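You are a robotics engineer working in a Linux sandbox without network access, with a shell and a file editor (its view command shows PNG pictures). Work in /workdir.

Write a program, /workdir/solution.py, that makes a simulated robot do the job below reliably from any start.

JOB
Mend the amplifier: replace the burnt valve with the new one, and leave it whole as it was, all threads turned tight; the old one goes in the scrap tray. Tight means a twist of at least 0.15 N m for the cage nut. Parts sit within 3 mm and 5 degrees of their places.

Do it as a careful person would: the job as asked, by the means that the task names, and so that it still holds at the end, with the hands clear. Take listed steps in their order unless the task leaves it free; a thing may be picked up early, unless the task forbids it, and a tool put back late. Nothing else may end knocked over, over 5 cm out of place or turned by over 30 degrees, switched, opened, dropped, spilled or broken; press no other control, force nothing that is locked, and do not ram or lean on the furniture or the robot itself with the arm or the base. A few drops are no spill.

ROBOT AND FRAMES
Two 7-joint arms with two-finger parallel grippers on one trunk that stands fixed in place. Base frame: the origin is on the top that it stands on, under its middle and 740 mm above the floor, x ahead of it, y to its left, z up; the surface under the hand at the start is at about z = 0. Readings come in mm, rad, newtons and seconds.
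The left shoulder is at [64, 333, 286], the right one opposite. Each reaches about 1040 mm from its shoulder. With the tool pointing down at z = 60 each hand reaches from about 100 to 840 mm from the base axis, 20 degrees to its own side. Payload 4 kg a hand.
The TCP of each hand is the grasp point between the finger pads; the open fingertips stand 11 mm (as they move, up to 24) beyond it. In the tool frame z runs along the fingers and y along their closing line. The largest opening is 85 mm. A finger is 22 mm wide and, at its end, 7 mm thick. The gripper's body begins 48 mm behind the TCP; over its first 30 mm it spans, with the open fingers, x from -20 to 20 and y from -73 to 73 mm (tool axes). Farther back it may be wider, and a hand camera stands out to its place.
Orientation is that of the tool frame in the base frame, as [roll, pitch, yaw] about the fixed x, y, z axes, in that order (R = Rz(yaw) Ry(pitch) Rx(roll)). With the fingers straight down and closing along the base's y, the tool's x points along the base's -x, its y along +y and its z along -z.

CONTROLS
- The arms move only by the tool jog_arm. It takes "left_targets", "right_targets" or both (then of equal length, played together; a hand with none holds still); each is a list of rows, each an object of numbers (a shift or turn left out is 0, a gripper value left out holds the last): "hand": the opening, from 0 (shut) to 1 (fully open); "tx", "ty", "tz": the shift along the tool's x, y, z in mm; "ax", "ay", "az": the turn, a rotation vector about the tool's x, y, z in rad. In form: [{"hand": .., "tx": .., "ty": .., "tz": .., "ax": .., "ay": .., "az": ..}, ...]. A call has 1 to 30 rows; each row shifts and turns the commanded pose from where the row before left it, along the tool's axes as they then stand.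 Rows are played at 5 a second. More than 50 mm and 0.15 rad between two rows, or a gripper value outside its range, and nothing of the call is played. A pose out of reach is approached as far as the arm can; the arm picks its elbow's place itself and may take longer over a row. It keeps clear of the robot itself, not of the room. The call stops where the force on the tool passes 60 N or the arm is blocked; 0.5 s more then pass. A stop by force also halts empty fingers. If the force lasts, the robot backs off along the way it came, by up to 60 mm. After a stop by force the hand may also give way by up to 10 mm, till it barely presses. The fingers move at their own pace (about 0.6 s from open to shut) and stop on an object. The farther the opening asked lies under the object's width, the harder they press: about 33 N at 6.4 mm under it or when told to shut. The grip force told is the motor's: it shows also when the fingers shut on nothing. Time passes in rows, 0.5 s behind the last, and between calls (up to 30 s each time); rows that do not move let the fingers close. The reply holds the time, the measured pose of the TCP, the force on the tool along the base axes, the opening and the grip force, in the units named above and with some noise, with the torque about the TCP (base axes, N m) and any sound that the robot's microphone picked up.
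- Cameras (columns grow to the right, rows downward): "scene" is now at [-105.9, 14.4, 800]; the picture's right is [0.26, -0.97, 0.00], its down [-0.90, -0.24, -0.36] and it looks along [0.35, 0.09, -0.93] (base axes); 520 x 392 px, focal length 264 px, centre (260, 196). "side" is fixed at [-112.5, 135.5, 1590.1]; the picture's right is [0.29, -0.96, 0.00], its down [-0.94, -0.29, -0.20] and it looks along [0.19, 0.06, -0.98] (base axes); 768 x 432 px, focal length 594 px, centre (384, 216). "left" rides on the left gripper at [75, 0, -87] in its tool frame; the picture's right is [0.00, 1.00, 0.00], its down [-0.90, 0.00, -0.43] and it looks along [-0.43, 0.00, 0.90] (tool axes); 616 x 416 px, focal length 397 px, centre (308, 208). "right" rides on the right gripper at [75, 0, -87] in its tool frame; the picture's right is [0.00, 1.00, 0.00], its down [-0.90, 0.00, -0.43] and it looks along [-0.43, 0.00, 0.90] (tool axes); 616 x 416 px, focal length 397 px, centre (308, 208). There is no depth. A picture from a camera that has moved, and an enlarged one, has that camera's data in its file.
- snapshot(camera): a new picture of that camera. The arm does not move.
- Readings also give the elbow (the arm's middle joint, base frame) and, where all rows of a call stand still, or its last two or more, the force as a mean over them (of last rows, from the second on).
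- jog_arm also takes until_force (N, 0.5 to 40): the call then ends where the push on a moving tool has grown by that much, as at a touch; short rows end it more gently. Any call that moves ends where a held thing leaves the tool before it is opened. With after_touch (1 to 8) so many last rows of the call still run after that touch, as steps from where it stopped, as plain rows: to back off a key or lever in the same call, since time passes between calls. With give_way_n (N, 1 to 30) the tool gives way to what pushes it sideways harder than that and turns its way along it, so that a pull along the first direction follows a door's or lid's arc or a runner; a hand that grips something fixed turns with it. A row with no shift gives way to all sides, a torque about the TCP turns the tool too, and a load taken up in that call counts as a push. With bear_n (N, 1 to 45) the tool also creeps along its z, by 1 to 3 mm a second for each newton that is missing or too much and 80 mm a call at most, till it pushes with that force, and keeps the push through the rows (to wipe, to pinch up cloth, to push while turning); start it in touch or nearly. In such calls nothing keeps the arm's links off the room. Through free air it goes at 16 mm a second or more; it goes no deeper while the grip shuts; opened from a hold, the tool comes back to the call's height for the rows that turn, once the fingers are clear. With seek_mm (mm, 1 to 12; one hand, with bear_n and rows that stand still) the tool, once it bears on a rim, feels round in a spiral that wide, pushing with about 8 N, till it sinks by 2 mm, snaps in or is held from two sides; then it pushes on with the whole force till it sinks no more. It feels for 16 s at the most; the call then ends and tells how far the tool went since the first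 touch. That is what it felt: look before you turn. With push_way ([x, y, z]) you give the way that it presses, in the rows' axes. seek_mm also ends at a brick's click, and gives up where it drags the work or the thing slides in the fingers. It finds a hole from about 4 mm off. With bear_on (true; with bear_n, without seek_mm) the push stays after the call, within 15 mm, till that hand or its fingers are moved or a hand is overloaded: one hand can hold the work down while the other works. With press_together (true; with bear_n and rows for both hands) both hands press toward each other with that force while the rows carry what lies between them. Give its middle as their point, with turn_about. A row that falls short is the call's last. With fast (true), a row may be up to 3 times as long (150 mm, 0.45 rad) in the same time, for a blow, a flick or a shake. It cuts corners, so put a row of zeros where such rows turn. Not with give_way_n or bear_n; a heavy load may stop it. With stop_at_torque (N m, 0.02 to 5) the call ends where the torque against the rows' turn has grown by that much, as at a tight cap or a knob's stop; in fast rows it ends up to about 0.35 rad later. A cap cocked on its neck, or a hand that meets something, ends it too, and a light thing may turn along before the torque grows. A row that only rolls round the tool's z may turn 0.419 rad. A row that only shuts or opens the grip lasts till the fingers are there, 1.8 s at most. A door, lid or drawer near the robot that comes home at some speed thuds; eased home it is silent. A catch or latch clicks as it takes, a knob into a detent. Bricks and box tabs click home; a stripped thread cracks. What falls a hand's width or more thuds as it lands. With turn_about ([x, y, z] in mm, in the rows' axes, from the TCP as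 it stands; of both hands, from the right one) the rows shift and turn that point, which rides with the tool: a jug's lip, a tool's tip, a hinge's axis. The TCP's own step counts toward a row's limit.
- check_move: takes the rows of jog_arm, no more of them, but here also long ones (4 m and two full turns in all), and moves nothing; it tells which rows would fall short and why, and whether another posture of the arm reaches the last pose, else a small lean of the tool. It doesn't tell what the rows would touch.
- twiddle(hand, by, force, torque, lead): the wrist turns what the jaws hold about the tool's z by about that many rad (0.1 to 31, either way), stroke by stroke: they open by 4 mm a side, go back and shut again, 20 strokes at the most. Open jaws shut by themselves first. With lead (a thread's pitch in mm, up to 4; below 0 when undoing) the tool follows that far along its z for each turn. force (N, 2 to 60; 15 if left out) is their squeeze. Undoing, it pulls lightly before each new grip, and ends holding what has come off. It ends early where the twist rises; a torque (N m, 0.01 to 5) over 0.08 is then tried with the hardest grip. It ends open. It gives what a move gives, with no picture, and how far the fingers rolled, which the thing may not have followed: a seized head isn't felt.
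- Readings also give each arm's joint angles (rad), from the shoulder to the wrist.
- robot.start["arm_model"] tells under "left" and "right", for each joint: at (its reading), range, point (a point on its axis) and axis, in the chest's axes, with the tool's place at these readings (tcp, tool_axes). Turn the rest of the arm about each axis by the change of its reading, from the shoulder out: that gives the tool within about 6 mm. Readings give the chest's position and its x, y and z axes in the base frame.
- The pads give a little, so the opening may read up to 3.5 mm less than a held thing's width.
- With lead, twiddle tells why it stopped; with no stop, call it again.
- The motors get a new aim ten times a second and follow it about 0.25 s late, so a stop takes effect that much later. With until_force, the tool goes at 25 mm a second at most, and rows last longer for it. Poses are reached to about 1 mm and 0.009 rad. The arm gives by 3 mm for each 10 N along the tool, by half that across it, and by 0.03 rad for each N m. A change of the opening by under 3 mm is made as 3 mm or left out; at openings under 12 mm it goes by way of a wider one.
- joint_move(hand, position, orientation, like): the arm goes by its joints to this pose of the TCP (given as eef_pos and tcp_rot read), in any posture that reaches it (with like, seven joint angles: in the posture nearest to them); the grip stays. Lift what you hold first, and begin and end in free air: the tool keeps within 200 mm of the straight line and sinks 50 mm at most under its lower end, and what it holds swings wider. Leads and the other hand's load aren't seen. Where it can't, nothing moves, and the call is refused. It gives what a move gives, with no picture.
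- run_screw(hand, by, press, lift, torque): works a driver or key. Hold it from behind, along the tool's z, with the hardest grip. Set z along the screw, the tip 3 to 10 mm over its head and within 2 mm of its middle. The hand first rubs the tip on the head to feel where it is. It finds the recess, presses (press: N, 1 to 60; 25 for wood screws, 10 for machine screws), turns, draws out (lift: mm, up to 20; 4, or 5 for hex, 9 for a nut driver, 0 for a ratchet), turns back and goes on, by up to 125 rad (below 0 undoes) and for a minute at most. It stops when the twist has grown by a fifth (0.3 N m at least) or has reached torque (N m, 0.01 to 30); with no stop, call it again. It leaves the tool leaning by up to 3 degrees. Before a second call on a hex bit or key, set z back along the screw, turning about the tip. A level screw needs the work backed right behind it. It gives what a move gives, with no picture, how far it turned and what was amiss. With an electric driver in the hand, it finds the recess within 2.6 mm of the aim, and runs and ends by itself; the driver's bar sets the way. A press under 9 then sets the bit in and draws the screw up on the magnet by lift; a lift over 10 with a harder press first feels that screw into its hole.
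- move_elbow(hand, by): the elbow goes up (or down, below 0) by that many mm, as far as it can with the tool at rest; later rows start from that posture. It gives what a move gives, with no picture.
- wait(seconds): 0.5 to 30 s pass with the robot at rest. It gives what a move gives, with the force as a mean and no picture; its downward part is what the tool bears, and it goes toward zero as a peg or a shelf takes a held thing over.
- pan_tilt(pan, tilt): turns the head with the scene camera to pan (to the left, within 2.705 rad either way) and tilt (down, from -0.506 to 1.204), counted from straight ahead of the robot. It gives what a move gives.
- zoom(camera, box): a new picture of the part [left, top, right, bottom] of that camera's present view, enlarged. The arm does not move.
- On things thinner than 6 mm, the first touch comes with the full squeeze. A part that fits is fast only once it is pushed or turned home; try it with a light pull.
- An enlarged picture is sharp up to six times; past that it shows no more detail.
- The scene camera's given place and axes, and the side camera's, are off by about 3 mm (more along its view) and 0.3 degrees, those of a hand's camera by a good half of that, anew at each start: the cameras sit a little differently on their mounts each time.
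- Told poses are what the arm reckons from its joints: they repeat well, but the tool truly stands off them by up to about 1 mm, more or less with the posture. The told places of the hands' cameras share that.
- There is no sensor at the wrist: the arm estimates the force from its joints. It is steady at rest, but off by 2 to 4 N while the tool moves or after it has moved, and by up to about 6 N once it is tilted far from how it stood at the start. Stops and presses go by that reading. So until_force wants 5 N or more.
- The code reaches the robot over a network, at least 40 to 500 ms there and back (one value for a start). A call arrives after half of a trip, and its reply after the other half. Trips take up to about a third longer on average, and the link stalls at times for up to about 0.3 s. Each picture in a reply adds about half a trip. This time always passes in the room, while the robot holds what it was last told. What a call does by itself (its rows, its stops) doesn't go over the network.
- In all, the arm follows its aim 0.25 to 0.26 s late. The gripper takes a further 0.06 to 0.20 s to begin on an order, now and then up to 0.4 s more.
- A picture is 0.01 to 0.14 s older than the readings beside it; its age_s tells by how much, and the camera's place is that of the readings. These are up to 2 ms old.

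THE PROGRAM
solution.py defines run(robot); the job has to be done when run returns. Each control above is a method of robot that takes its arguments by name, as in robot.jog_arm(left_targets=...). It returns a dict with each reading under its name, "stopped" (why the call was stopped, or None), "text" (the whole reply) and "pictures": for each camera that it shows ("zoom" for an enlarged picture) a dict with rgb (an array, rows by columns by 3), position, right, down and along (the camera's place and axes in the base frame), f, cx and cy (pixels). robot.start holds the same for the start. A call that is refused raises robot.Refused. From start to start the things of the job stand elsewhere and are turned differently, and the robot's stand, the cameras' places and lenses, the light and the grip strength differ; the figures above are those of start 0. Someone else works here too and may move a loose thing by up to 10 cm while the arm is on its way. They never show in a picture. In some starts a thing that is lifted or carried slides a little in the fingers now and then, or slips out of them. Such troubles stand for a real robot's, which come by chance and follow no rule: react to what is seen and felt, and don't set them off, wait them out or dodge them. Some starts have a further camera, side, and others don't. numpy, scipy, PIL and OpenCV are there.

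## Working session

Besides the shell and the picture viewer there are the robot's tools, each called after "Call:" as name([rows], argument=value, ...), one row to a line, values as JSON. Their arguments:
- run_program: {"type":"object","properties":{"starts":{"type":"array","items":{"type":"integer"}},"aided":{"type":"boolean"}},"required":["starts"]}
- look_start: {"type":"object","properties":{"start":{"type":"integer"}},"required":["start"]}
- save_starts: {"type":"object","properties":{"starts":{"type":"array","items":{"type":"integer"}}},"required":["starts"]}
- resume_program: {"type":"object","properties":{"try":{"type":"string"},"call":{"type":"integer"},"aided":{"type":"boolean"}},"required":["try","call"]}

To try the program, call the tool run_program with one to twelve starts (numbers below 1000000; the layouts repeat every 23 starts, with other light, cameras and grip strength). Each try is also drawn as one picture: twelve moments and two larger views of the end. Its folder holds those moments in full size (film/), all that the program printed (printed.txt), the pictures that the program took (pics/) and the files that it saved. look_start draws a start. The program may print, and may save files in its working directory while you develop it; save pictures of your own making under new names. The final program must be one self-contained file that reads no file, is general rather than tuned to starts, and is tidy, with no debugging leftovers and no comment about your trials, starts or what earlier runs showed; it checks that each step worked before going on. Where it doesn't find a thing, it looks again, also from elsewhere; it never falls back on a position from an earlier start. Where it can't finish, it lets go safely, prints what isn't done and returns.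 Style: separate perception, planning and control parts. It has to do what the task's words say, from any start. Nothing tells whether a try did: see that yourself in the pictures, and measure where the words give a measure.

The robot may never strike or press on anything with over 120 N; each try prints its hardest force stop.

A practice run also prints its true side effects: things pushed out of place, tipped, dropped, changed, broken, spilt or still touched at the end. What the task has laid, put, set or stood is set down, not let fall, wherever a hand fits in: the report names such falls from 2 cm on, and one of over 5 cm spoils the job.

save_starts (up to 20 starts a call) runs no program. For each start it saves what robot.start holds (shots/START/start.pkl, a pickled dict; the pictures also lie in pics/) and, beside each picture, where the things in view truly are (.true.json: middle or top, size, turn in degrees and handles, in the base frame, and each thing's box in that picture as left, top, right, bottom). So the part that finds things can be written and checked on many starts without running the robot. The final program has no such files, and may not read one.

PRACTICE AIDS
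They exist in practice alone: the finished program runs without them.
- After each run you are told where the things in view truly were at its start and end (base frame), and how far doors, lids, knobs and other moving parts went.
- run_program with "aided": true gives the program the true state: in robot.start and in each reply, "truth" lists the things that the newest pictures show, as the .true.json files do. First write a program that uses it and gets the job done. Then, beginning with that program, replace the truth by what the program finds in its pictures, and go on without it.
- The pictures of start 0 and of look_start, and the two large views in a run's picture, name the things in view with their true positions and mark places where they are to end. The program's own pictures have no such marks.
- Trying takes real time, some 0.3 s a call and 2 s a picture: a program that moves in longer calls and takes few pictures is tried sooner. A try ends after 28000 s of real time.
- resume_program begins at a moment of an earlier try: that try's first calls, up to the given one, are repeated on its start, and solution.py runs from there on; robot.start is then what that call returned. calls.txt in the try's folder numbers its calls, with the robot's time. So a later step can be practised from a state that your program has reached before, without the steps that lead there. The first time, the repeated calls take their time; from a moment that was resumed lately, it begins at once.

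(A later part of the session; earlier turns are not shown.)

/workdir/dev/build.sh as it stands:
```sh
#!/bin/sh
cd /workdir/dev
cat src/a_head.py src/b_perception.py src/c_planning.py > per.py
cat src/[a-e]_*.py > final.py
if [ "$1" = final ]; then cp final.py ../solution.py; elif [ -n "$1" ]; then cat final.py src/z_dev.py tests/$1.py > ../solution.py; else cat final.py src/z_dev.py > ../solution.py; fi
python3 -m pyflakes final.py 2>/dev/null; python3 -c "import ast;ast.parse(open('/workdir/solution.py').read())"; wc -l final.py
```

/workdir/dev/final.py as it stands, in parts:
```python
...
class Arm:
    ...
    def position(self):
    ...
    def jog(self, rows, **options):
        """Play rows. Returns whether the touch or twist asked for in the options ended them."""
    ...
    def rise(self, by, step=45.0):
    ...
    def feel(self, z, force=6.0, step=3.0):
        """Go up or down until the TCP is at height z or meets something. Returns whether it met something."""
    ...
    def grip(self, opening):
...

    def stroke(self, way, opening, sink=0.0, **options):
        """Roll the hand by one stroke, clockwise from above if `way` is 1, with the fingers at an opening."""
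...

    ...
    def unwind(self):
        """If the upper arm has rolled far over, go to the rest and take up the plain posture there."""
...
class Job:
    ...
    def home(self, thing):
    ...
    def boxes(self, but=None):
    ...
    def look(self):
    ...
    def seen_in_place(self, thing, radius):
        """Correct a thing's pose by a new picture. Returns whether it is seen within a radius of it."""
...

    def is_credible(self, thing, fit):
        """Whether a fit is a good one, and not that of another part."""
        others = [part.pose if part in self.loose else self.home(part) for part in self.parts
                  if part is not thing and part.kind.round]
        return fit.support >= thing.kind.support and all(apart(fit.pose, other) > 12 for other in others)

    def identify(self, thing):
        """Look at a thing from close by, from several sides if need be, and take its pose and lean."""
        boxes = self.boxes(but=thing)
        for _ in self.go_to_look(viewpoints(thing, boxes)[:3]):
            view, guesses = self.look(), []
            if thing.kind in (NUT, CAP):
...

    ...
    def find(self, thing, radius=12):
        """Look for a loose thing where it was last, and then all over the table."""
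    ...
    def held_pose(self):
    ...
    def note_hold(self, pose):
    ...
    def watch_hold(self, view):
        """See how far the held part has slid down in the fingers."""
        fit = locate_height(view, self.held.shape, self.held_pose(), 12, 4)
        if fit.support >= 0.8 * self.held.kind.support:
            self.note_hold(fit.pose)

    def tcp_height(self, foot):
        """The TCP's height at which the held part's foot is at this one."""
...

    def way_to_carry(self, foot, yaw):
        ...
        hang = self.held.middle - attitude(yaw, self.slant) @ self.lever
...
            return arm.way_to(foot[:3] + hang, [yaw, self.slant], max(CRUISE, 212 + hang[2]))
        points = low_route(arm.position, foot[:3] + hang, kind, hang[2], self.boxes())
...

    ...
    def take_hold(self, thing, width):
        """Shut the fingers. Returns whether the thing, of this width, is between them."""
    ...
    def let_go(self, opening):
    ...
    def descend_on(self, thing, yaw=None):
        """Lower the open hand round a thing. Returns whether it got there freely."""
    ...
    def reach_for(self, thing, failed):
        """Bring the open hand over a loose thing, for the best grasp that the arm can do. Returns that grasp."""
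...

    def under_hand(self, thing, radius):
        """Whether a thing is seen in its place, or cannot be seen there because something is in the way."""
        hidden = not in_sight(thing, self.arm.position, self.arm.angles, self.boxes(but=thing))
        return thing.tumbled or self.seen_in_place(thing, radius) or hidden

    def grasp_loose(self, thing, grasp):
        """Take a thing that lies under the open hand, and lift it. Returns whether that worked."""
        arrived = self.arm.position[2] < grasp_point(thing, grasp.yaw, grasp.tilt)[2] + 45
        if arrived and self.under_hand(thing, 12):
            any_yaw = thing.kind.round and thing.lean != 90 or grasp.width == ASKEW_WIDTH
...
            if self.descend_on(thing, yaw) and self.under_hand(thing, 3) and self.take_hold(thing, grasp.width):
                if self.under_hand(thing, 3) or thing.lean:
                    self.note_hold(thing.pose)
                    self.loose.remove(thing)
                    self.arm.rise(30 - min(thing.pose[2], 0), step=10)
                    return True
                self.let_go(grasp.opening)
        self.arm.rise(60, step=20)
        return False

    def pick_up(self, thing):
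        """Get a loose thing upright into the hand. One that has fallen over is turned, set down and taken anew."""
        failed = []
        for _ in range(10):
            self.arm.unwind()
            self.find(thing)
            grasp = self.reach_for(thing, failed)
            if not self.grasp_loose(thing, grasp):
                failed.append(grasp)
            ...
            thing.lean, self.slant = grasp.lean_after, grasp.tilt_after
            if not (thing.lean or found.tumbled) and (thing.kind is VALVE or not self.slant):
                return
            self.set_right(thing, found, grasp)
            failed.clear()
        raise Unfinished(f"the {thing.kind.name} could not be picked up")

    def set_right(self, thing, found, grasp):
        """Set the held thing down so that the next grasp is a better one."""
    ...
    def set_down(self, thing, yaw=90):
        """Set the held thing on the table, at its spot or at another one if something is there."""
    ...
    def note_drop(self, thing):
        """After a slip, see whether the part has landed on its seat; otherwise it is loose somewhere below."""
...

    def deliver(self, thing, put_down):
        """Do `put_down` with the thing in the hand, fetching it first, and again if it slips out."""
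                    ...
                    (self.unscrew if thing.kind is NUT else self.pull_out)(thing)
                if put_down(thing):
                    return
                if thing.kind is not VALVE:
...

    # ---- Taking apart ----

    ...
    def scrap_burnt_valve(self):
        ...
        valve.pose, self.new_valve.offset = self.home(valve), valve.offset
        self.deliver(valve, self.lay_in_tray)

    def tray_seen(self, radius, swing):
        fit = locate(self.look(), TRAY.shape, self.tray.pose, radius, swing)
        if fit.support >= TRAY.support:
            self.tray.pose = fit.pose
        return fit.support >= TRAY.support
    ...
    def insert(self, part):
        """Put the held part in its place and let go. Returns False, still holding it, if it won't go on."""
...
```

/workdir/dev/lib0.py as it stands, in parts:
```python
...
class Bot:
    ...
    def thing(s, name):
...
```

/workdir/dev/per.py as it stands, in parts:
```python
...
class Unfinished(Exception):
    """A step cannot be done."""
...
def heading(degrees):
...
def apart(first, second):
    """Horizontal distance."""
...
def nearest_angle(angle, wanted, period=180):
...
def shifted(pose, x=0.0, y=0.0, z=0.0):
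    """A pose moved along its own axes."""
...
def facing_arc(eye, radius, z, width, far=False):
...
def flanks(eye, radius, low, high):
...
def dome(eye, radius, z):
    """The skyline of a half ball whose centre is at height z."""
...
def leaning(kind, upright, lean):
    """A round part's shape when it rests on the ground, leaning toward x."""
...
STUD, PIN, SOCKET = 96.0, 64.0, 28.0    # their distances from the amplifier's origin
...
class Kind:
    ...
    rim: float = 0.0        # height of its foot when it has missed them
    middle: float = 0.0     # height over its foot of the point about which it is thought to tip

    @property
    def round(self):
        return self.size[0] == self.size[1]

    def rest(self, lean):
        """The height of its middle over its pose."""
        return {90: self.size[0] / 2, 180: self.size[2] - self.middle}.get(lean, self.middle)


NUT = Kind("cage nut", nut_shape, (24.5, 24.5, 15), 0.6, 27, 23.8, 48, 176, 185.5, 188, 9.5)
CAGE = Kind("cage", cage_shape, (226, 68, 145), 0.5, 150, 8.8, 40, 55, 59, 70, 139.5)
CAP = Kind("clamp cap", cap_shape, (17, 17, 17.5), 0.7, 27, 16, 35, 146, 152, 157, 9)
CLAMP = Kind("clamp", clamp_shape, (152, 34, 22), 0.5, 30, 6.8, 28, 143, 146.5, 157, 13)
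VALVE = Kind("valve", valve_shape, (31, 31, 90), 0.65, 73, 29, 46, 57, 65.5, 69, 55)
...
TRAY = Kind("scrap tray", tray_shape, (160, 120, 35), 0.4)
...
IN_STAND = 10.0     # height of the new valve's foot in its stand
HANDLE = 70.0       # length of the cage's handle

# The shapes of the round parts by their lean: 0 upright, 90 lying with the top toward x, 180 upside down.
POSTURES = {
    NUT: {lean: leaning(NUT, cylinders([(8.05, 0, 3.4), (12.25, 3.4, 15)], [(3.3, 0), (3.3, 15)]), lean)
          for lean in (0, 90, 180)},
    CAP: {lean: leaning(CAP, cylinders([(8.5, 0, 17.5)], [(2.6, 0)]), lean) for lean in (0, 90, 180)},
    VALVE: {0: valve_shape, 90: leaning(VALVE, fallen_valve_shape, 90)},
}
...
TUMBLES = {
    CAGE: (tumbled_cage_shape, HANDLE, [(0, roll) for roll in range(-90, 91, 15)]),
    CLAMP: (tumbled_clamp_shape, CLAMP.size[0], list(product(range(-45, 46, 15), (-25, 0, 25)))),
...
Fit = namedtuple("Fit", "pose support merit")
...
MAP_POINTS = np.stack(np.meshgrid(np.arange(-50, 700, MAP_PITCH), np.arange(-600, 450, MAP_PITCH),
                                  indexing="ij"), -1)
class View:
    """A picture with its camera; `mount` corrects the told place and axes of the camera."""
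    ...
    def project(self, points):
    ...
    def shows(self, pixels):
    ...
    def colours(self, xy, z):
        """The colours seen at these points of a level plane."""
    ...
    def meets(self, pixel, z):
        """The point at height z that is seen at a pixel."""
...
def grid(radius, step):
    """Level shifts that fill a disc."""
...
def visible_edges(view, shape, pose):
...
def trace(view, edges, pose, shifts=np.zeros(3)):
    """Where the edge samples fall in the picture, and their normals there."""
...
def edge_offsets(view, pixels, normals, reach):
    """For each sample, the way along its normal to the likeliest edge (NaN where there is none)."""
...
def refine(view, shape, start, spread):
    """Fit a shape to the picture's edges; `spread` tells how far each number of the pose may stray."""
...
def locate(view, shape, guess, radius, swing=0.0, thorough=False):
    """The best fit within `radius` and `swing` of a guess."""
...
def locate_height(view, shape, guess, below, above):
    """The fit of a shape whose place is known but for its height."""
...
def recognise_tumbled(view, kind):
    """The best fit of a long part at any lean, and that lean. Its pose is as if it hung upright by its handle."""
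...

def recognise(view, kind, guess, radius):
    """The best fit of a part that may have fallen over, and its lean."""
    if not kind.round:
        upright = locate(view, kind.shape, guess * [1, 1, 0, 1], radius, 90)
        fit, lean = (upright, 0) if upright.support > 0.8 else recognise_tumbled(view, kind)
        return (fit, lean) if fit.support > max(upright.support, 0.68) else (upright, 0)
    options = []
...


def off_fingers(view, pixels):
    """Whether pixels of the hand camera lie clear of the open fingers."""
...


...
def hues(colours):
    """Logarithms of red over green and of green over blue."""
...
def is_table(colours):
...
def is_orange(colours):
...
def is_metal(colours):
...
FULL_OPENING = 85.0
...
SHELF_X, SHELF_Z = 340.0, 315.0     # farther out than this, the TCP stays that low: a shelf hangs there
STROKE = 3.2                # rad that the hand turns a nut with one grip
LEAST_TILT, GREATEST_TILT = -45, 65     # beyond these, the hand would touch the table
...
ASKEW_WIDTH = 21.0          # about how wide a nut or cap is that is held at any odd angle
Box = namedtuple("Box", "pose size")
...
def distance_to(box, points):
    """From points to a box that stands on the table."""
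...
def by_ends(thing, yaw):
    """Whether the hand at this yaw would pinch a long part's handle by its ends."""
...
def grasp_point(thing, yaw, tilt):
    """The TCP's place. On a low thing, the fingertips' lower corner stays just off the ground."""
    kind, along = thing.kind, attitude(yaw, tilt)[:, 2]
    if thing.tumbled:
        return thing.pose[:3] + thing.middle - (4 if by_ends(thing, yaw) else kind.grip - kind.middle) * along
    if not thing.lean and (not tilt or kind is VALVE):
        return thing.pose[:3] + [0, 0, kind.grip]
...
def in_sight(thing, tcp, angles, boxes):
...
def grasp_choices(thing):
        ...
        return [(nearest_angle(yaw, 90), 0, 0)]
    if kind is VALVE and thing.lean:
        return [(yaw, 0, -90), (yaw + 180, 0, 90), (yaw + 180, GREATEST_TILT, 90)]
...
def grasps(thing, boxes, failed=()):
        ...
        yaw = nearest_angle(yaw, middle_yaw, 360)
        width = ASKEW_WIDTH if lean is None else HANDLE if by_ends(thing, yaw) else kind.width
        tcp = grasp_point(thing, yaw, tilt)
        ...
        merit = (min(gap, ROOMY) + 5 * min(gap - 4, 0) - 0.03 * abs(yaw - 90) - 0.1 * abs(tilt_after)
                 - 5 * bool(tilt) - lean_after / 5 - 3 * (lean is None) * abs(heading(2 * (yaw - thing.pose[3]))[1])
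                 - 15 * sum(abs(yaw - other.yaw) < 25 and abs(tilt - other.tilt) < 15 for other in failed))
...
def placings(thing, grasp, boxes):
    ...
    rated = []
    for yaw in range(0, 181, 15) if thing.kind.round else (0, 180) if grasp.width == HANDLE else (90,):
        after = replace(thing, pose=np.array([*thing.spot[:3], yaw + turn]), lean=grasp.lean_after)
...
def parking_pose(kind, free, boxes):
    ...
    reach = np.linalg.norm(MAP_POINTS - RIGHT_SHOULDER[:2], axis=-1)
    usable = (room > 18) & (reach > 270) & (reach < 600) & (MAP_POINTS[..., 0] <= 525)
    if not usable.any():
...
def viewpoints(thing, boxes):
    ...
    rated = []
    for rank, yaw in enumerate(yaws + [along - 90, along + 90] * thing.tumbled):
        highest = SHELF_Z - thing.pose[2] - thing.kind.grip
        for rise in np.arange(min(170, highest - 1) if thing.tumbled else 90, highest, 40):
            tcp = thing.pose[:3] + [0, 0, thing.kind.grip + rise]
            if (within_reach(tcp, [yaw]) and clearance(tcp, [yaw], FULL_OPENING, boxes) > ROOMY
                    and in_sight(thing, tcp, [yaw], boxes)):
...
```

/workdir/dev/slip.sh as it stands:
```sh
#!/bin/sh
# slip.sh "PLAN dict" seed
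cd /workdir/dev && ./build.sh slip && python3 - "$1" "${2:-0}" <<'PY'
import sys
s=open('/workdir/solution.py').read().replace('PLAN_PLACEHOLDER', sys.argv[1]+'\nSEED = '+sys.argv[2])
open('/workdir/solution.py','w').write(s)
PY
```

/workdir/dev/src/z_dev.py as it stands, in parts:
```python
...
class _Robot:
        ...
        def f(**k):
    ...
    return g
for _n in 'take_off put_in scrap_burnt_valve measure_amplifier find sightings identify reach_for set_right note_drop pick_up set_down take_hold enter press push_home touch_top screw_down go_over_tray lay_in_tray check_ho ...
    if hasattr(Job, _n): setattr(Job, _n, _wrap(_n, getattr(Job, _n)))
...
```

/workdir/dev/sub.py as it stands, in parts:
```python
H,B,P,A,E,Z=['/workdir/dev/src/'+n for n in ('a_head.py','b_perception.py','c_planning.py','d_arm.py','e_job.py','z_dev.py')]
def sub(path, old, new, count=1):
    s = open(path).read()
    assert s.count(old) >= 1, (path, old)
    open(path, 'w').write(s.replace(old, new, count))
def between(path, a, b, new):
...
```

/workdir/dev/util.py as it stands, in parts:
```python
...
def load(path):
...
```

```bash
cd /workdir/dev; cat geo.py; cat > /tmp/t.py <<'EOF'
import sys; sys.path.insert(0,'/workdir/dev')
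from util import *
from per import *
ims=[]
for n,pose in ((86,[61.3,170.4,0,41.4]),(87,[61.6,170,0,41.6]),(89,[61.3,170.4,0,41.4]),(82,[157.1,-101.4,0,-23.7])):
    d=load(f'../runs/043_start3/s{n:03d}'); v=View(d,np.array(d['mount'])); pose=np.array(pose)
    fit=refine(v,POSTURES[VALVE][90],pose,[3,3,0,3]); print(fit)
    e=visible_edges(v,POSTURES[VALVE][90],fit.pose); px,nm=trace(v,e,fit.pose); off=edge_offsets(v,px,nm,2)
    c=px.mean(0); h=np.ptp(px,axis=0).max()*0.75; s=500/(2*h)
    M=np.array([[s,0,250-s*c[0]],[0,s,250-s*c[1]]]); im=cv2.warpAffine(d['rgb'],M,(500,500),flags=cv2.INTER_CUBIC)
    for p,o in zip(px,off): cv2.circle(im,tuple(np.int32(M@[*p,1])),2,(0,255,0) if abs(o)<1.2 else (255,0,0),-1)
    ims.append(im)
sheet(ims,2)
EOF
python3 /tmp/t.py
```

```text
from util import *
from per import *
CAL=json.load(open('cal.json'))
def views(tag,runs='02[24]'):
    for f in sorted(glob.glob(f'../runs/{runs}_start*/s*_{tag}.png')):
        q=np.array(CAL[f.split('/')[2]]); p=load(f); v=View(p,q[:6]); v.name=f[8:-4]; v.p=p
        a,b=q[7:9],q[9:11]; v.amp=np.r_[(a+b)/2,0,bearing(b-a)]; v.tcp=np.array(p['tcp']); v.yaw=bearing(np.array(p['R'])[:,0])
        yield v
def truth(v,name,X=None):
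    X=v.tcp if X is None else X
    c=[t for t in v.p['truth'] if t['name']==name and 'centre' in t]
    return min(c,key=lambda t:np.linalg.norm(np.array(t['centre'])[:2]-X[:2])) if c else None
def draw(v,shape,pose,half=None,size=300,centre=None):
    px,_=trace(v,visible_edges(v,shape,pose),pose)
    if half is None: k=size/v.size[0]; M=np.array([[k,0,0],[0,k,0]]); sz=(size,int(v.size[1]*k))
    else:
        u=(px.max(0)+px.min(0))/2 if centre is None else centre; k=size/2/half; M=np.array([[k,0,size/2-k*u[0]],[0,k,size/2-k*u[1]]]); sz=(size,size)
    im=cv2.warpAffine(v.picture['rgb'],M,sz,flags=cv2.INTER_CUBIC)
    for a in px@M[:,:2].T+M[:,2]: cv2.circle(im,tuple(int(x) for x in np.rint(a*8)),8,(255,0,255),-1,cv2.LINE_AA,3)
    return im
def fit_params(make,x0,data,reaches=(6,4,3,2,2),prior=3.,free=None):
    """data: [(view,pose)]; free: spread for per-view pose refinement"""
    x=np.array(x0,float); data=[[v,np.array(p,float),np.array(p,float)] for v,p in data]
    for reach in reaches:
        A=[];B=[];tot=0
        for d in data:
            v=d[0]
            if free is not None: d[1]=refine(v,make(*x),d[1],free,d[2]).pose
            pose=d[1]
            px,nm=trace(v,visible_edges(v,make(*x),pose),pose); o=edge_offsets(v,px,nm,reach); ok=np.isfinite(o); tot+=len(o)
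            J=np.stack([((trace(v,visible_edges(v,make(*(x+.05*u)),pose),pose)[0]-px)*nm).sum(1)/.05 for u in np.eye(len(x))],1)
            A.append(J[ok]);B.append(o[ok])
        A=np.vstack(A);B=np.concatenate(B); dx=np.zeros(len(x))
        for _ in range(8):
            w=1/(1+((B-A@dx)/(reach/3))**2); dx=np.linalg.solve((A.T*w)@A+np.eye(len(x))/prior**2,(A.T*w)@B)
        x+=dx
    return x,(np.abs(B-A@dx)<1).sum()/tot,[d[1] for d in data]
Fit(pose=array([ 61.29, 170.36,  -0.  ,  41.61]), support=np.float64(0.6756756756756757), merit=np.int64(26))
Fit(pose=array([ 61.54, 169.93,  -0.  ,  41.54]), support=np.float64(0.5), merit=np.int64(0))
Fit(pose=array([ 59.06, 169.14,  -0.  ,  42.02]), support=np.float64(0.527027027027027), merit=np.int64(4))
Fit(pose=array([ 157.1 , -101.41,   -0.  ,  -23.73]), support=np.float64(0.5945945945945946), merit=np.int64(14))
```

View /tmp/m.png

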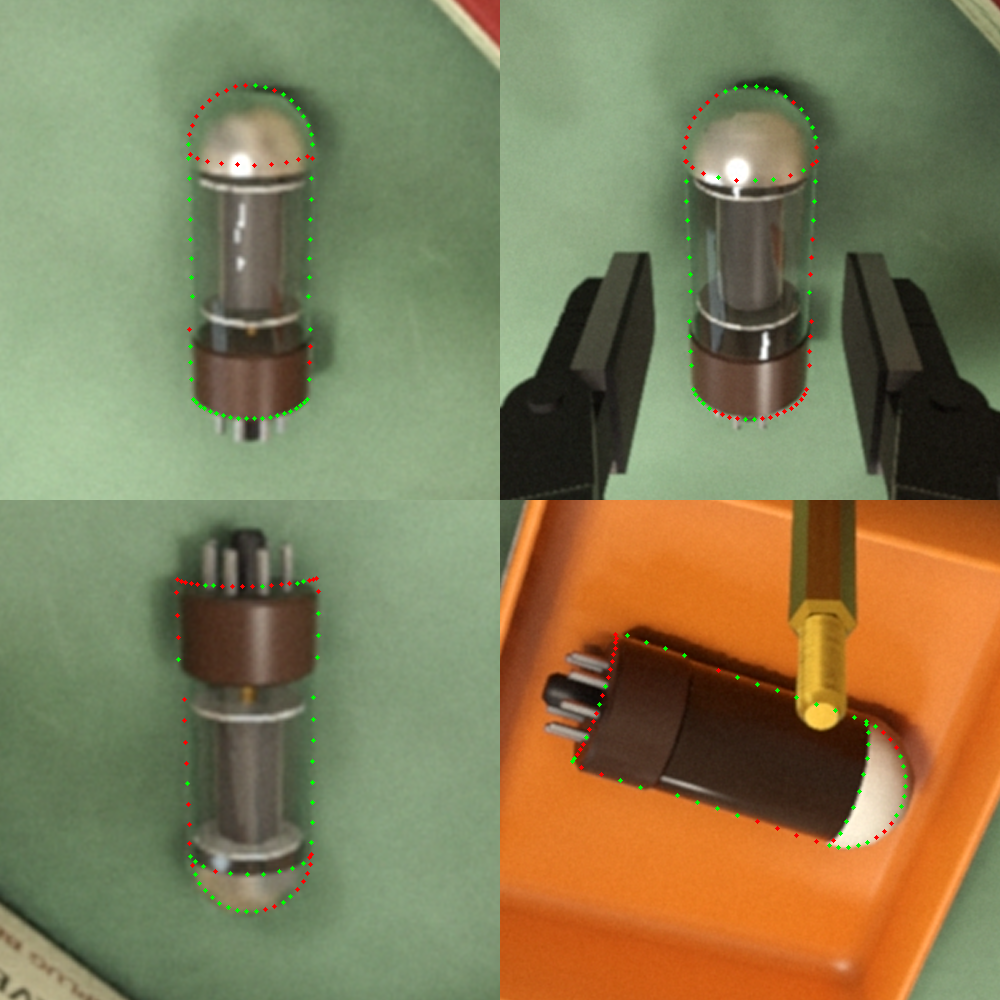

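```bash
cd /workdir/dev; cat > t42.py <<'EOF'
from t40 import *
import per
def make(top=32., r=15.4, low=12.):
    def shape(eye):
        base=[flanks(eye,r,low+1,top-1)]+[facing_arc(eye,r,z,140)[1::2] for z in (low,top)]
        return base+[flanks(eye,14.6,36,74), dome(eye,14.6,75.5)[::2]]
    return leaning(VALVE,shape,90)
data=[]
for run,name,pics in [(f'038_start{k}','burnt valve',None) for k in (0,4,5,6,7)]+[('038_start8','new valve',None),('038_start9','new valve',None),('043_start3','new valve',range(81,140))]:
    for n in pics or pics_after(run):
        try: d=load(f'../runs/{run}/s{n:03d}')
        except: continue
        v=View(d,np.array(d['mount']))
        t=[t for t in d['truth'] if t['name']==name]
        if not t or t[0]['tilt']<80: continue
        c=np.array(t[0]['centre'])
        if not v.shows(v.project(c)[None]+[[-40,-40],[40,40]]).all() or not off_fingers(v,v.project(c)): continue
        data.append((run,n,v,c))
if __name__=='__main__':
  for label,shape in (('old',POSTURES[VALVE][90]),('new',make())):
    print(label); last=None; out=[]
    for run,n,v,c in data[::2]:
        z=55 if c[2]>50 else 0
        fits=sorted((locate(v,shape,np.array([c[0]+5,c[1]-5,z,y]),25,45,True) for y in (0,90,180,270)),key=lambda f:-f.merit); fit=fits[0]
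        flip=max([f.support for f in fits if abs(nearest_angle(f.pose[3]-fit.pose[3],0,360))>150]+[0])
        if run!=last: out.append('\n'+run); last=run
        out.append('%d:%.2f(%.2f)/%.0f/%.0f'%(n,fit.support,flip,apart(shifted(fit.pose,-10),c),fit.pose[3]))
    print(' '.join(out))
EOF
timeout 570 python3 t42.py
```

```text
old

038_start0 39:0.58(0.49)/5/112 54:0.70(0.65)/3/104 
038_start4 32:0.77(0.69)/0/273 35:0.85(0.64)/1/272 45:0.80(0.73)/1/271 
038_start5 30:0.88(0.68)/0/285 32:0.86(0.61)/1/286 34:0.84(0.55)/0/286 40:0.85(0.66)/1/286 50:0.85(0.73)/1/285 
038_start6 30:0.76(0.74)/2/135 40:0.81(0.76)/1/136 
038_start7 30:0.83(0.62)/2/77 40:0.77(0.65)/1/77 69:0.85(0.65)/1/76 
038_start8 38:0.78(0.68)/2/165 40:0.64(0.64)/7/-8 50:0.55(0.51)/13/-30 73:0.78(0.73)/2/164 
038_start9 20:0.91(0.82)/2/87 30:0.85(0.78)/3/88 
043_start3 83:0.65(0.45)/1/41 86:0.68(0.45)/1/42 88:0.64(0.54)/1/42 90:0.72(0.69)/1/42 95:0.66(0.51)/1/42 97:0.66(0.53)/1/42 99:0.70(0.66)/1/42 104:0.65(0.42)/1/42 106:0.66(0.42)/1/42 108:0.53(0.46)/4/40 110:0.68(0.45)/1/42 112:0.64(0.49)/1/42 114:0.69(0.65)/3/221 119:0.76(0.68)/1/40 128:0.78(0.51)/1/41 130:0.53(0.51)/3/42 132:0.66(0.54)/1/42 134:0.72(0.45)/1/42 136:0.49(0.46)/15/42 138:0.62(0.45)/1/42
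new

038_start0 39:0.52(0.43)/15/-44 54:0.72(0.57)/2/104 
038_start4 32:0.67(0.59)/0/272 35:0.74(0.59)/1/271 45:0.83(0.74)/1/271 
038_start5 30:0.78(0.64)/0/285 32:0.76(0.54)/1/286 34:0.83(0.50)/1/285 40:0.76(0.54)/1/286 50:0.83(0.67)/1/285 
038_start6 30:0.72(0.72)/5/-42 40:0.74(0.72)/1/136 
038_start7 30:0.68(0.59)/17/255 40:0.72(0.00)/1/77 69:0.76(0.61)/2/76 
038_start8 38:0.65(0.57)/2/165 40:0.70(0.65)/6/170 50:0.59(0.43)/9/-32 73:0.85(0.68)/2/164 
038_start9 20:0.83(0.72)/2/87 30:0.72(0.63)/3/88 
043_start3 83:0.61(0.46)/1/41 86:0.61(0.50)/1/42 88:0.59(0.48)/1/42 90:0.65(0.57)/1/42 95:0.61(0.48)/1/42 97:0.63(0.48)/1/42 99:0.67(0.59)/1/42 104:0.61(0.43)/1/42 106:0.61(0.46)/1/42 108:0.43(0.41)/7/222 110:0.61(0.50)/0/42 112:0.61(0.50)/1/42 114:0.72(0.59)/1/42 119:0.65(0.57)/1/40 128:0.67(0.54)/1/42 130:0.52(0.39)/3/42 132:0.57(0.50)/1/42 134:0.67(0.50)/1/42 136:0.52(0.43)/3/41 138:0.59(0.48)/1/42
```

```bash
cd /workdir/dev; cat > t43.py <<'EOF'
from t42 import *
shape=POSTURES[VALVE][90]
def ends(view,pose):
    return [np.median(view.colours(shifted(pose, z - VALVE.middle)[:2] + grid(4, 2)[:, :2], pose[2] + 26), 0) for z in (22, 79)]
for run,n,v,c in data[::3]:
    z=55 if c[2]>50 else 0
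    fits=sorted((locate(v,shape,np.array([c[0]+5,c[1]-5,z,y]),25,45,True) for y in (0,90,180,270)),key=lambda f:-f.merit)
    s=''
    for f in fits[:2]:
        b,t=ends(v,f.pose); s+=' | %.2f %4.0f d%.0f base %3.0f %.2f %.2f top %3.0f %.2f %.2f'%(f.support,f.pose[3],apart(shifted(f.pose,-10),c),b.mean(),*hues(b),t.mean(),*hues(t))
    print(run[4:],n,s)
EOF
timeout 570 python3 t43.py
```

```text
start0 39  | 0.58  112 d5 base  47 0.48 0.91 top 167 -0.04 0.10 | 0.51  232 d6 base 119 0.01 0.15 top  90 -0.21 0.28
start4 30  | 0.69  271 d1 base  59 0.27 0.30 top 166 -0.07 0.08 | 0.66   94 d4 base  44 0.22 0.35 top  79 -0.05 0.11
start4 35  | 0.85  272 d1 base  63 0.22 0.27 top 178 -0.08 0.08 | 0.64   93 d4 base  44 0.19 0.34 top  65 -0.02 0.17
start4 67  | 0.85  272 d1 base  63 0.24 0.27 top 168 -0.07 0.07 | 0.62   93 d5 base  43 0.23 0.35 top 121 -0.04 0.10
start5 32  | 0.86  286 d1 base  76 0.15 0.21 top 169 -0.01 0.17 | 0.61  105 d4 base  35 0.23 0.35 top  75 -0.02 0.18
start5 35  | 0.86  286 d0 base  57 0.28 0.29 top 174 -0.00 0.14 | 0.62  108 d5 base  40 0.24 0.35 top  65 0.01 0.14
start5 50  | 0.85  285 d1 base  54 0.28 0.30 top 164 -0.01 0.16 | 0.73  110 d6 base  44 0.19 0.28 top  37 0.06 0.18
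start6 35  | 0.76  -40 d4 base  55 0.12 0.24 top  54 -0.05 0.15 | 0.76  320 d4 base  54 0.12 0.24 top  52 -0.02 0.15
start7 30  | 0.83   77 d2 base  55 0.25 0.30 top 167 -0.10 0.04 | 0.62  255 d3 base  38 0.25 0.34 top  67 -0.01 0.10
start7 50  | 0.89   77 d1 base  62 0.19 0.26 top 179 -0.07 0.12 | 0.78  256 d3 base  34 0.26 0.39 top  85 0.16 0.15
start8 38  | 0.78  165 d2 base  85 0.08 0.17 top 107 0.01 0.14 | 0.68  -17 d5 base  83 -0.01 0.15 top  43 0.02 0.12
start8 45  | 0.77  164 d2 base  84 0.04 0.14 top 111 0.01 0.14 | 0.68  -18 d8 base  76 0.01 0.15 top  48 -0.04 0.15
start8 73  | 0.78  164 d2 base  51 0.25 0.25 top 144 0.01 0.11 | 0.73  -16 d6 base  83 0.01 0.13 top  50 0.05 0.16
start9 24  | 0.74  267 d3 base  77 -0.02 0.17 top  72 -0.05 0.20 | 0.73   87 d2 base  54 0.24 0.30 top 129 -0.02 0.21
start3 83  | 0.65   41 d1 base  67 0.19 0.22 top 127 0.03 0.20 | 0.65   42 d1 base  67 0.19 0.22 top 128 0.03 0.20
start3 87  | 0.53   43 d2 base  61 0.22 0.26 top 129 -0.01 0.19 | 0.49   42 d0 base  62 0.22 0.27 top 128 0.00 0.18
start3 90  | 0.72   42 d1 base  71 0.19 0.23 top 138 -0.00 0.20 | 0.70   42 d1 base  71 0.19 0.22 top 138 0.00 0.19
start3 96  | 0.50   41 d4 base  54 0.27 0.28 top  82 0.00 0.21 | 0.47   43 d14 base  48 0.02 0.15 top  58 0.03 0.17
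start3 99  | 0.70   42 d1 base  71 0.19 0.21 top 129 0.02 0.16 | 0.69   42 d1 base  71 0.19 0.21 top 128 0.02 0.16
start3 105  | 0.55   42 d2 base  63 0.22 0.26 top 127 -0.01 0.20 | 0.50   42 d2 base  63 0.22 0.25 top 127 -0.01 0.20
start3 108  | 0.53   40 d4 base  58 0.22 0.26 top  90 0.01 0.24 | 0.46  222 d6 base  45 0.03 0.15 top  48 0.03 0.15
start3 111  | 0.50   43 d2 base  63 0.21 0.25 top 127 -0.01 0.20 | 0.47   42 d2 base  63 0.21 0.25 top 128 -0.01 0.19
start3 114  | 0.69  221 d3 base 104 -0.04 0.13 top  88 -0.07 0.17 | 0.68  221 d3 base 104 -0.03 0.13 top  88 -0.06 0.17
start3 124  | 0.72   42 d2 base  72 0.19 0.24 top 143 -0.00 0.17 | 0.70   42 d1 base  72 0.19 0.24 top 144 -0.00 0.17
start3 130  | 0.53   42 d3 base  53 0.25 0.27 top 112 0.01 0.24 | 0.51  221 d6 base  44 0.02 0.17 top  54 -0.01 0.17
start3 133  | 0.47   41 d0 base  63 0.22 0.24 top 128 -0.01 0.20 | 0.47   43 d2 base  61 0.23 0.27 top 129 0.01 0.18
start3 136  | 0.49   42 d15 base  62 0.01 0.21 top  54 -0.03 0.18 | 0.49   42 d15 base  58 -0.01 0.14 top  54 -0.01 0.16
start3 139  | 0.55   42 d11 base  56 0.13 0.22 top  86 -0.02 0.17 | 0.55   42 d11 base  55 0.13 0.22 top  86 -0.02 0.17
```

```bash
cd /workdir/dev; cat > /tmp/ed.py <<'EOF'
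import sys; sys.path.insert(0,'/workdir/dev')
from sub import *
# head
sub(H,'''    middle: float = 0.0     # height over its foot of the point about which it is thought to tip
''','''    middle: float = 0.0     # height over its foot of the point about which it is thought to tip
    handle: float = 0.0     # length of its handle
''')
sub(H,'55, 59, 70, 139.5)','55, 59, 70, 139.5, 70)')
sub(H,'146.5, 157, 13)','146.5, 157, 13, 24)')
sub(H,'''HANDLE = 70.0       # length of the cage's handle
''','''DECK = 55.0         # height of the amplifier's chassis
''')
sub(H,'(tumbled_cage_shape, HANDLE,','(tumbled_cage_shape, CAGE.handle,')
sub(H,'''    @property
    def shape(self):''','''    @property
    def toppled(self):
        return self.tumbled and abs(self.lean[1]) > 50

    @property
    def shape(self):''')
# perception
between(B,'def recognise(view','def off_fingers','''def check_valve_ends(view, fit):
    """The fit of a lying valve, confirmed or ruled out by its brown base and its bright top."""
    base, top = (np.median(view.colours(shifted(fit.pose, z - VALVE.middle)[:2] + grid(4, 2)[:, :2],
                                        fit.pose[2] + 26), axis=0) for z in (22, 79))
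    bright = top.mean() > max(100, base.mean() + 15) and not is_table(top) and not is_orange(top)
    return fit._replace(support=fit.support + 0.1) if bright and hues(base)[0] > 0.03 else Fit(fit.pose, 0, -np.inf)


def recognise(view, kind, guess, radius):
    """The best fit of a part that may have fallen over, and its lean."""
    if not kind.round:
        upright = max((locate(view, kind.shape, np.array([*guess[:2], foot, guess[3]]), radius, 90)
                       for foot in (0, DECK)[:1 + (kind is CLAMP)]), key=lambda fit: fit.support)
        fit, lean = (upright, 0) if upright.support > 0.8 else recognise_tumbled(view, kind)
        return (fit, lean) if fit.support > max(upright.support, 0.68) else (upright, 0)
    options = []
    for lean, shape in POSTURES[kind].items():
        foot = guess[2] if kind is not VALVE or guess[2] > 20 else 0 if lean else IN_STAND
        for yaw in (0, 90, 180, 270) if lean == 90 else (0,):
            fit = locate(view, shape, np.array([*guess[:2], foot, yaw]), radius, 45 * (lean == 90), thorough=True)
            options.append((check_valve_ends(view, fit) if kind is VALVE and lean else fit, lean))
    return max(options, key=lambda option: option[0].merit)


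''')
# planning
sub(P,'''    if thing.tumbled:
        return thing.pose[:3] + thing.middle - (4 if by_ends(thing, yaw) else kind.grip - kind.middle) * along
''','''    if not kind.round:
        deeper = 6 if kind is CAGE and by_ends(thing, yaw) else 0
        return thing.pose[:3] + thing.middle - (kind.grip - kind.middle - deeper) * along
''')
between(P,'''    if thing.tumbled:
        pitch, roll''','''    if kind is VALVE and thing.lean:''','''    if thing.toppled:       # pinched lightly by the handle's ends, it swings upright as it is lifted
        return [(yaw + turn, tilt, tilt) for turn in (-90, 90) for tilt in (0, -12, 12)]
    if not kind.round:
        pitch, roll = thing.lean or (0, 0)
        across = [(yaw, -pitch, -pitch), (yaw + 180, pitch, pitch)]
        ends = [(yaw + 90, roll, roll), (yaw - 90, -roll, -roll)]
        return across * (abs(roll) <= max(abs(pitch), 10)) + ends * (abs(pitch) <= max(abs(roll), 10))
''')
sub(P,'HANDLE if by_ends(thing, yaw)','kind.handle if by_ends(thing, yaw)')
sub(P,'''- 5 * bool(tilt) - lean_after / 5 - 3''','''- 5 * (abs(tilt) > 5) - 6 * by_ends(thing, yaw) - lean_after / 5
                 - 3''')
sub(P,'(0, 180) if grasp.width == HANDLE else (90,)','(0, 180) if by_ends(thing, grasp.yaw) else (90,)')
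sub(P,'''            tcp = thing.pose[:3] + [0, 0, thing.kind.grip + rise]
''','''            tcp = np.minimum(thing.pose[:3] + [0, 0, thing.kind.grip + rise], [FARTHEST, np.inf, np.inf])
''')
sub(P,'(MAP_POINTS[..., 0] <= 525)','(MAP_POINTS[..., 0] <= FARTHEST)')
sub(P,'''STROKE = 3.2 ''','''FARTHEST = 525.0            # farther out than this, the open hand nears the wall
STROKE = 3.2 ''')
sub(P,'enumerate(yaws + [along - 90, along + 90] * thing.tumbled)','enumerate(yaws + [along - 90, along + 90] * (not thing.kind.round))')
# arm
sub(A,'''    def stroke(self''','''    def loosen(self):
        """Hold on with the least squeeze."""
        self.jog([{"hand": (self.width - 2.5) / FULL_OPENING}])

    def stroke(self''')
# job
between(E,'    def is_credible','    def identify','''    def is_credible(self, thing, fit):
        """Whether a fit is a good one, and not that of another part."""
        others = [Box(part.pose if part in self.loose else self.home(part), (20, 20, 0)) for part in self.parts
                  if part is not thing and part.kind.round]
        if thing.kind is VALVE:
            others = [Box(self.amplifier, (2 * SOCKET + 30, 30, 0)), Box(self.tray.pose, TRAY.size)
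                      if thing is self.new_valve else Box(self.new_valve.pose, (30, 30, 0))]
        place = fit.pose[:3] * [1, 1, 0]
        return fit.support >= thing.kind.support and all(distance_to(other, place) > 0 for other in others)

''')
sub(E,'''        fit = locate_height(view, self.held.shape, self.held_pose(), 12, 4)
''','''        fit = locate_height(view, self.held.shape, self.held_pose(), 40 if self.held.kind is VALVE else 12, 4)
''')
sub(E,'''    def tcp_height(self''','''    def check_hold(self, valve):
        """A valve that has slid far down in the fingers as it was lifted is put back, to be taken anew."""
        foot = self.held_pose()[2]
        self.watch_hold(self.look())
        if self.held_pose()[2] < foot - 10:
            self.arm.feel(self.tcp_height(valve.pose[2] - 5))
            self.arm.grip(VALVE.opening)
            self.arm.rise(40, step=15)
            raise Dropped

    def tcp_height(self''')
sub(E,'''        if self.slant or arm.angles[1] or (not kind.round and abs(heading(arm.yaw + self.twist)[0]) > 0.5):
''','''        askew = abs(heading(arm.yaw + self.twist)[0]) > 0.5 or abs(yaw - arm.yaw) > 60
        if self.slant or arm.angles[1] or (askew and not kind.round):
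''')
between(E,'    def under_hand','    def pick_up','''    def under_hand(self, thing, radius):
        """Whether a thing is seen in its place, or cannot be made out there from so close."""
        if thing.lean and thing.kind not in (NUT, CAP):
            return True
        hidden = not in_sight(thing, self.arm.position, self.arm.angles, self.boxes(but=thing))
        return self.seen_in_place(thing, radius) or hidden

    def grasp_loose(self, thing, grasp):
        """Take a thing that lies under the open hand, and lift it. Returns whether that worked."""
        arrived = self.arm.position[2] < grasp_point(thing, grasp.yaw, grasp.tilt)[2] + 45
        if arrived and self.under_hand(thing, 12):
            any_yaw = thing.kind.round and thing.lean != 90 or grasp.width == ASKEW_WIDTH
            yaw = None if any_yaw else nearest_angle(thing.pose[3], grasp.yaw, 90)
            if self.descend_on(thing, yaw) and self.under_hand(thing, 3) and self.take_hold(thing, grasp.width):
                if self.under_hand(thing, 3) or thing.lean or not thing.kind.round:
                    self.note_hold(thing.pose)
                    self.loose.remove(thing)
                    if thing.toppled:
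                        self.arm.loosen()
                    self.arm.rise(30 - min(thing.pose[2], 0), step=10)
                    return True
                self.let_go(grasp.opening)
        self.arm.rise(60, step=20)
        return False

''')
sub(E,'''            self.find(thing)
            grasp = self.reach_for(thing, failed)
''','''            last = thing.pose
            self.find(thing)
            if apart(last, thing.pose) > 10:
                failed.clear()
            grasp = self.reach_for(thing, failed)
''')
sub(E,'''            if not (thing.lean or found.tumbled) and (thing.kind is VALVE or not self.slant):
''','''            makeshift = found.tumbled or by_ends(found, grasp.yaw) or (self.slant and thing.kind is not VALVE)
            if not thing.lean and not makeshift:
''')
sub(E,'''            self.set_right(thing, found, grasp)
            failed.clear()
''','''            self.set_right(thing, found, grasp)
            failed.clear()
''')
sub(E,'''                if put_down(thing):
''','''                if thing.kind is VALVE and self.slant == self.arm.angles[1]:
                    self.check_hold(thing)
                if put_down(thing):
''')
EOF
python3 /tmp/ed.py; ./build.sh; cat > /tmp/t.py <<'EOF'
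import sys; sys.path.insert(0,'/workdir/dev')
from t40 import *
for n in pics_after('043_start4'):
    d=load(f'../runs/043_start4/s{n:03d}'); v=View(d,np.array(d['mount']))
    print(n, recognise(v,CLAMP,np.append(v.meets(v.centre,0),90),150), recognise_tumbled(v,CLAMP)[0])
for n in (53,54,55):
    d=load(f'../runs/043_start3/s{n:03d}'); v=View(d,np.array(d['mount']))
    print(n, locate_height(v,valve_shape,np.array([174.5,130,d['tcp'][2]-73,90]),40,4), [t['foot_top_z'] for t in d['truth'] if t['name']=='new valve' and 'centre' in t])
EOF
python3 /tmp/t.py
```

```text
1778 final.py
35 (Fit(pose=array([237.78, 130.25,  -0.  , 100.96]), support=np.float64(0.5373134328358209), merit=np.int64(5)), 0) Fit(pose=array([  0.,   0., -13.,   0.]), support=0, merit=0)
36 (Fit(pose=array([220.34, 145.89,  -0.  , 100.88]), support=np.float64(0.5652173913043478), merit=np.int64(12)), 0) Fit(pose=array([  0.,   0., -13.,   0.]), support=0, merit=0)
37 (Fit(pose=array([213.79, -83.64,   0.  ,  97.71]), support=np.float64(0.41304347826086957), merit=np.int64(-16)), 0) Fit(pose=array([  0.,   0., -13.,   0.]), support=0, merit=0)
38 (Fit(pose=array([241.11, 112.41,  -0.  , 101.27]), support=np.float64(0.4891304347826087), merit=np.int64(-2)), 0) Fit(pose=array([  0.,   0., -13.,   0.]), support=0, merit=0)
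39 (Fit(pose=array([  96.43, -143.94,   55.  ,  114.15]), support=np.float64(0.32608695652173914), merit=np.int64(-32)), 0) Fit(pose=array([  0.,   0., -13.,   0.]), support=0, merit=0)
40 (Fit(pose=array([526.93,  82.8 ,  55.  , 181.33]), support=np.float64(0.358695652173913), merit=np.int64(-26)), 0) Fit(pose=array([509.11, 139.66, 275.84, -75.47]), support=np.float64(0.1863354037267081), merit=np.float64(-40.39999999999999))
41 (Fit(pose=array([515.23, -90.75,  55.  ,  90.58]), support=np.float64(0.325), merit=np.int64(-28)), 0) Fit(pose=array([535.65, -86.82, 266.26, -76.45]), support=np.float64(0.37681159420289856), merit=np.int64(-17))
42 (Fit(pose=array([ 232.37, -623.67,   -0.  ,    0.09]), support=np.float64(0.358695652173913), merit=np.int64(-26)), 0) Fit(pose=array([  0.,   0., -13.,   0.]), support=0, merit=0)
43 (Fit(pose=array([ 459.95, -566.4 ,   55.  ,  179.82]), support=np.float64(0.42391304347826086), merit=np.int64(-14)), 0) Fit(pose=array([ 522.45, -298.38,  283.37,  -77.01]), support=np.float64(0.31055900621118016), merit=np.float64(-24.39999999999999))
44 (Fit(pose=array([474.01,  68.97,  55.  ,   2.26]), support=np.float64(0.43478260869565216), merit=np.int64(-12)), 0) Fit(pose=array([198.64, 141.5 ,  49.84, -84.1 ]), support=np.float64(0.5108695652173914), merit=np.int64(2))
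53 Fit(pose=array([174.55, 129.95, 115.97,  90.  ]), support=np.float64(0.48333333333333334), merit=np.int64(-2)) [[115.0, 206.0]]
54 Fit(pose=array([174.43, 129.93,  61.45,  90.  ]), support=np.float64(0.7666666666666667), merit=np.int64(32)) [[62.0, 152.0]]
55 Fit(pose=array([174.46, 129.95,  60.29,  90.  ]), support=np.float64(0.6833333333333333), merit=np.int64(22)) [[61.0, 152.0]]
```

```bash
cd /workdir/dev; cat > /tmp/t.py <<'EOF'
import sys; sys.path.insert(0,'/workdir/dev')
from t40 import *
ims=[]
for n in (35,36):
    d=load(f'../runs/043_start4/s{n:03d}'); v=View(d,np.array(d['mount']))
    ims+= [d['rgb'], np.uint8(is_metal(v.image))*255]
    print([t for t in d['truth'] if t['name']=='valve clamp'])
sheet(ims,2)
EOF
python3 /tmp/t.py
```

```text
[{'name': 'valve clamp', 'centre': [239.0, 138.0, 64.0], 'size': [152.0, 34.0, 22.0], 'yaw': -79.0, 'tilt': 125, 'foot_top_z': [44.0, 84.0]}]
[{'name': 'valve clamp', 'centre': [239.0, 138.0, 64.0], 'size': [152.0, 34.0, 22.0], 'yaw': -79.0, 'tilt': 125, 'foot_top_z': [44.0, 84.0]}]
```

View /tmp/m.png

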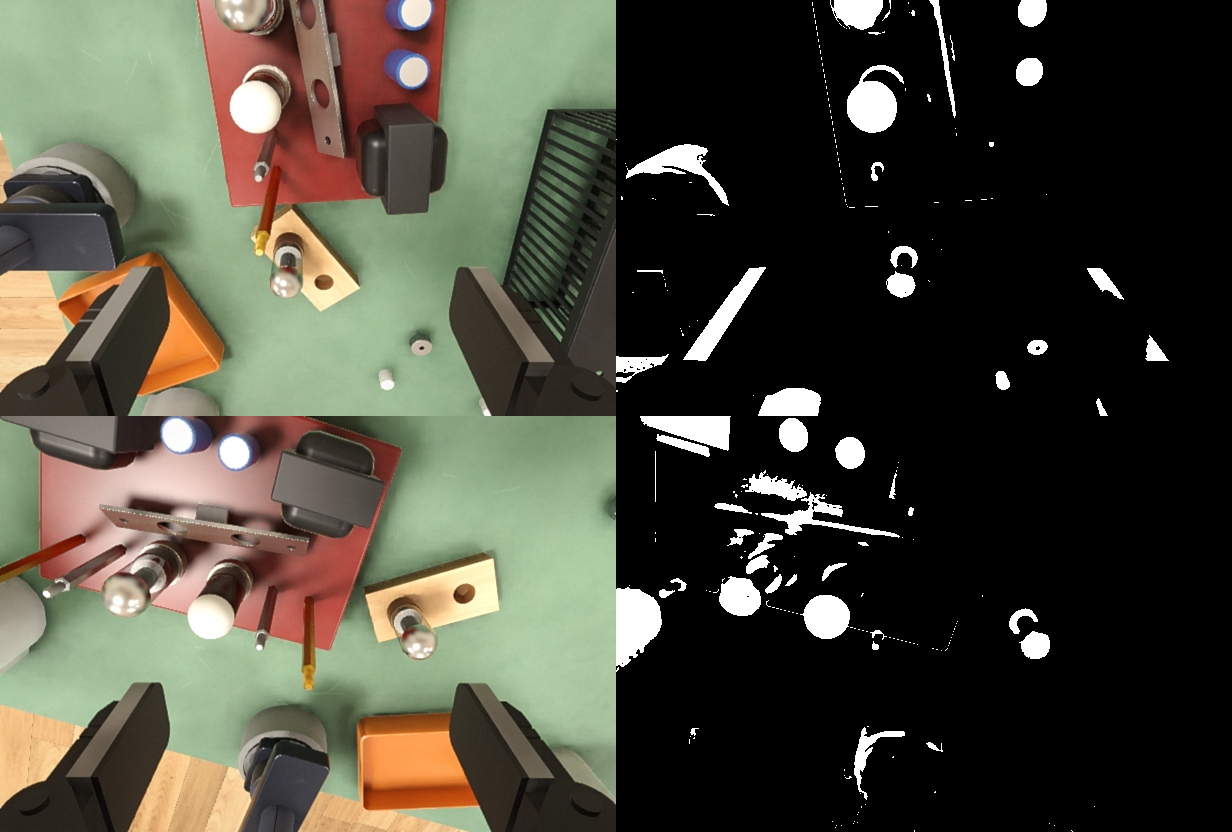

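```bash
cd /workdir/dev; cat > /tmp/ed.py <<'EOF'
import sys; sys.path.insert(0,'/workdir/dev')
from sub import *
sub(E,'''        if self.held_pose()[2] < foot - 10:
''','''        if self.held_pose()[2] < foot - 10 or self.arm.width < self.arm.held_width - 1:
''')
between(E,'    def deliver','    # ---- Taking apart','''    def fetch(self, thing):
        """Get a thing into the hand, from the table or from its place in the amplifier."""
        if thing in self.loose:
            self.pick_up(thing)
        else:
            self.arm.unwind()
            (self.unscrew if thing.kind is NUT else self.pull_out)(thing)
        if thing.kind is VALVE and abs(self.slant - self.arm.angles[1]) < 1:
            self.check_hold(thing)

    def deliver(self, thing, put_down):
        """Do `put_down` with the thing in the hand, fetching it first, and again if it slips out."""
        for _ in range(5):
            try:
                if not self.held:
                    self.fetch(thing)
                if put_down(thing):
                    return
                if thing.kind is not VALVE:
                    self.set_down(thing)
            except Dropped:
                self.note_drop(thing)
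        raise Unfinished(f"the {thing.kind.name} could not be put in its place")

''')
sub(E,'''        self.deliver(valve, self.lay_in_tray)
''','''        try:
            self.deliver(valve, self.lay_in_tray)
        except Unreachable:
            if distance_to(Box(self.tray.pose, TRAY.size), valve.pose[:3]) > 0:
                raise
''')
EOF
python3 /tmp/ed.py; sed -i 's/unscrew pull_out/unscrew pull_out check_hold/' src/z_dev.py; ./slip.sh "{('cage','off'):0.4,('cage','in'):0.3,('clamp','off'):0.3,('clamp','in'):0.4,('valve','off'):0.3,('valve','in'):0.3}" 2
```

```text
1787 final.py
```

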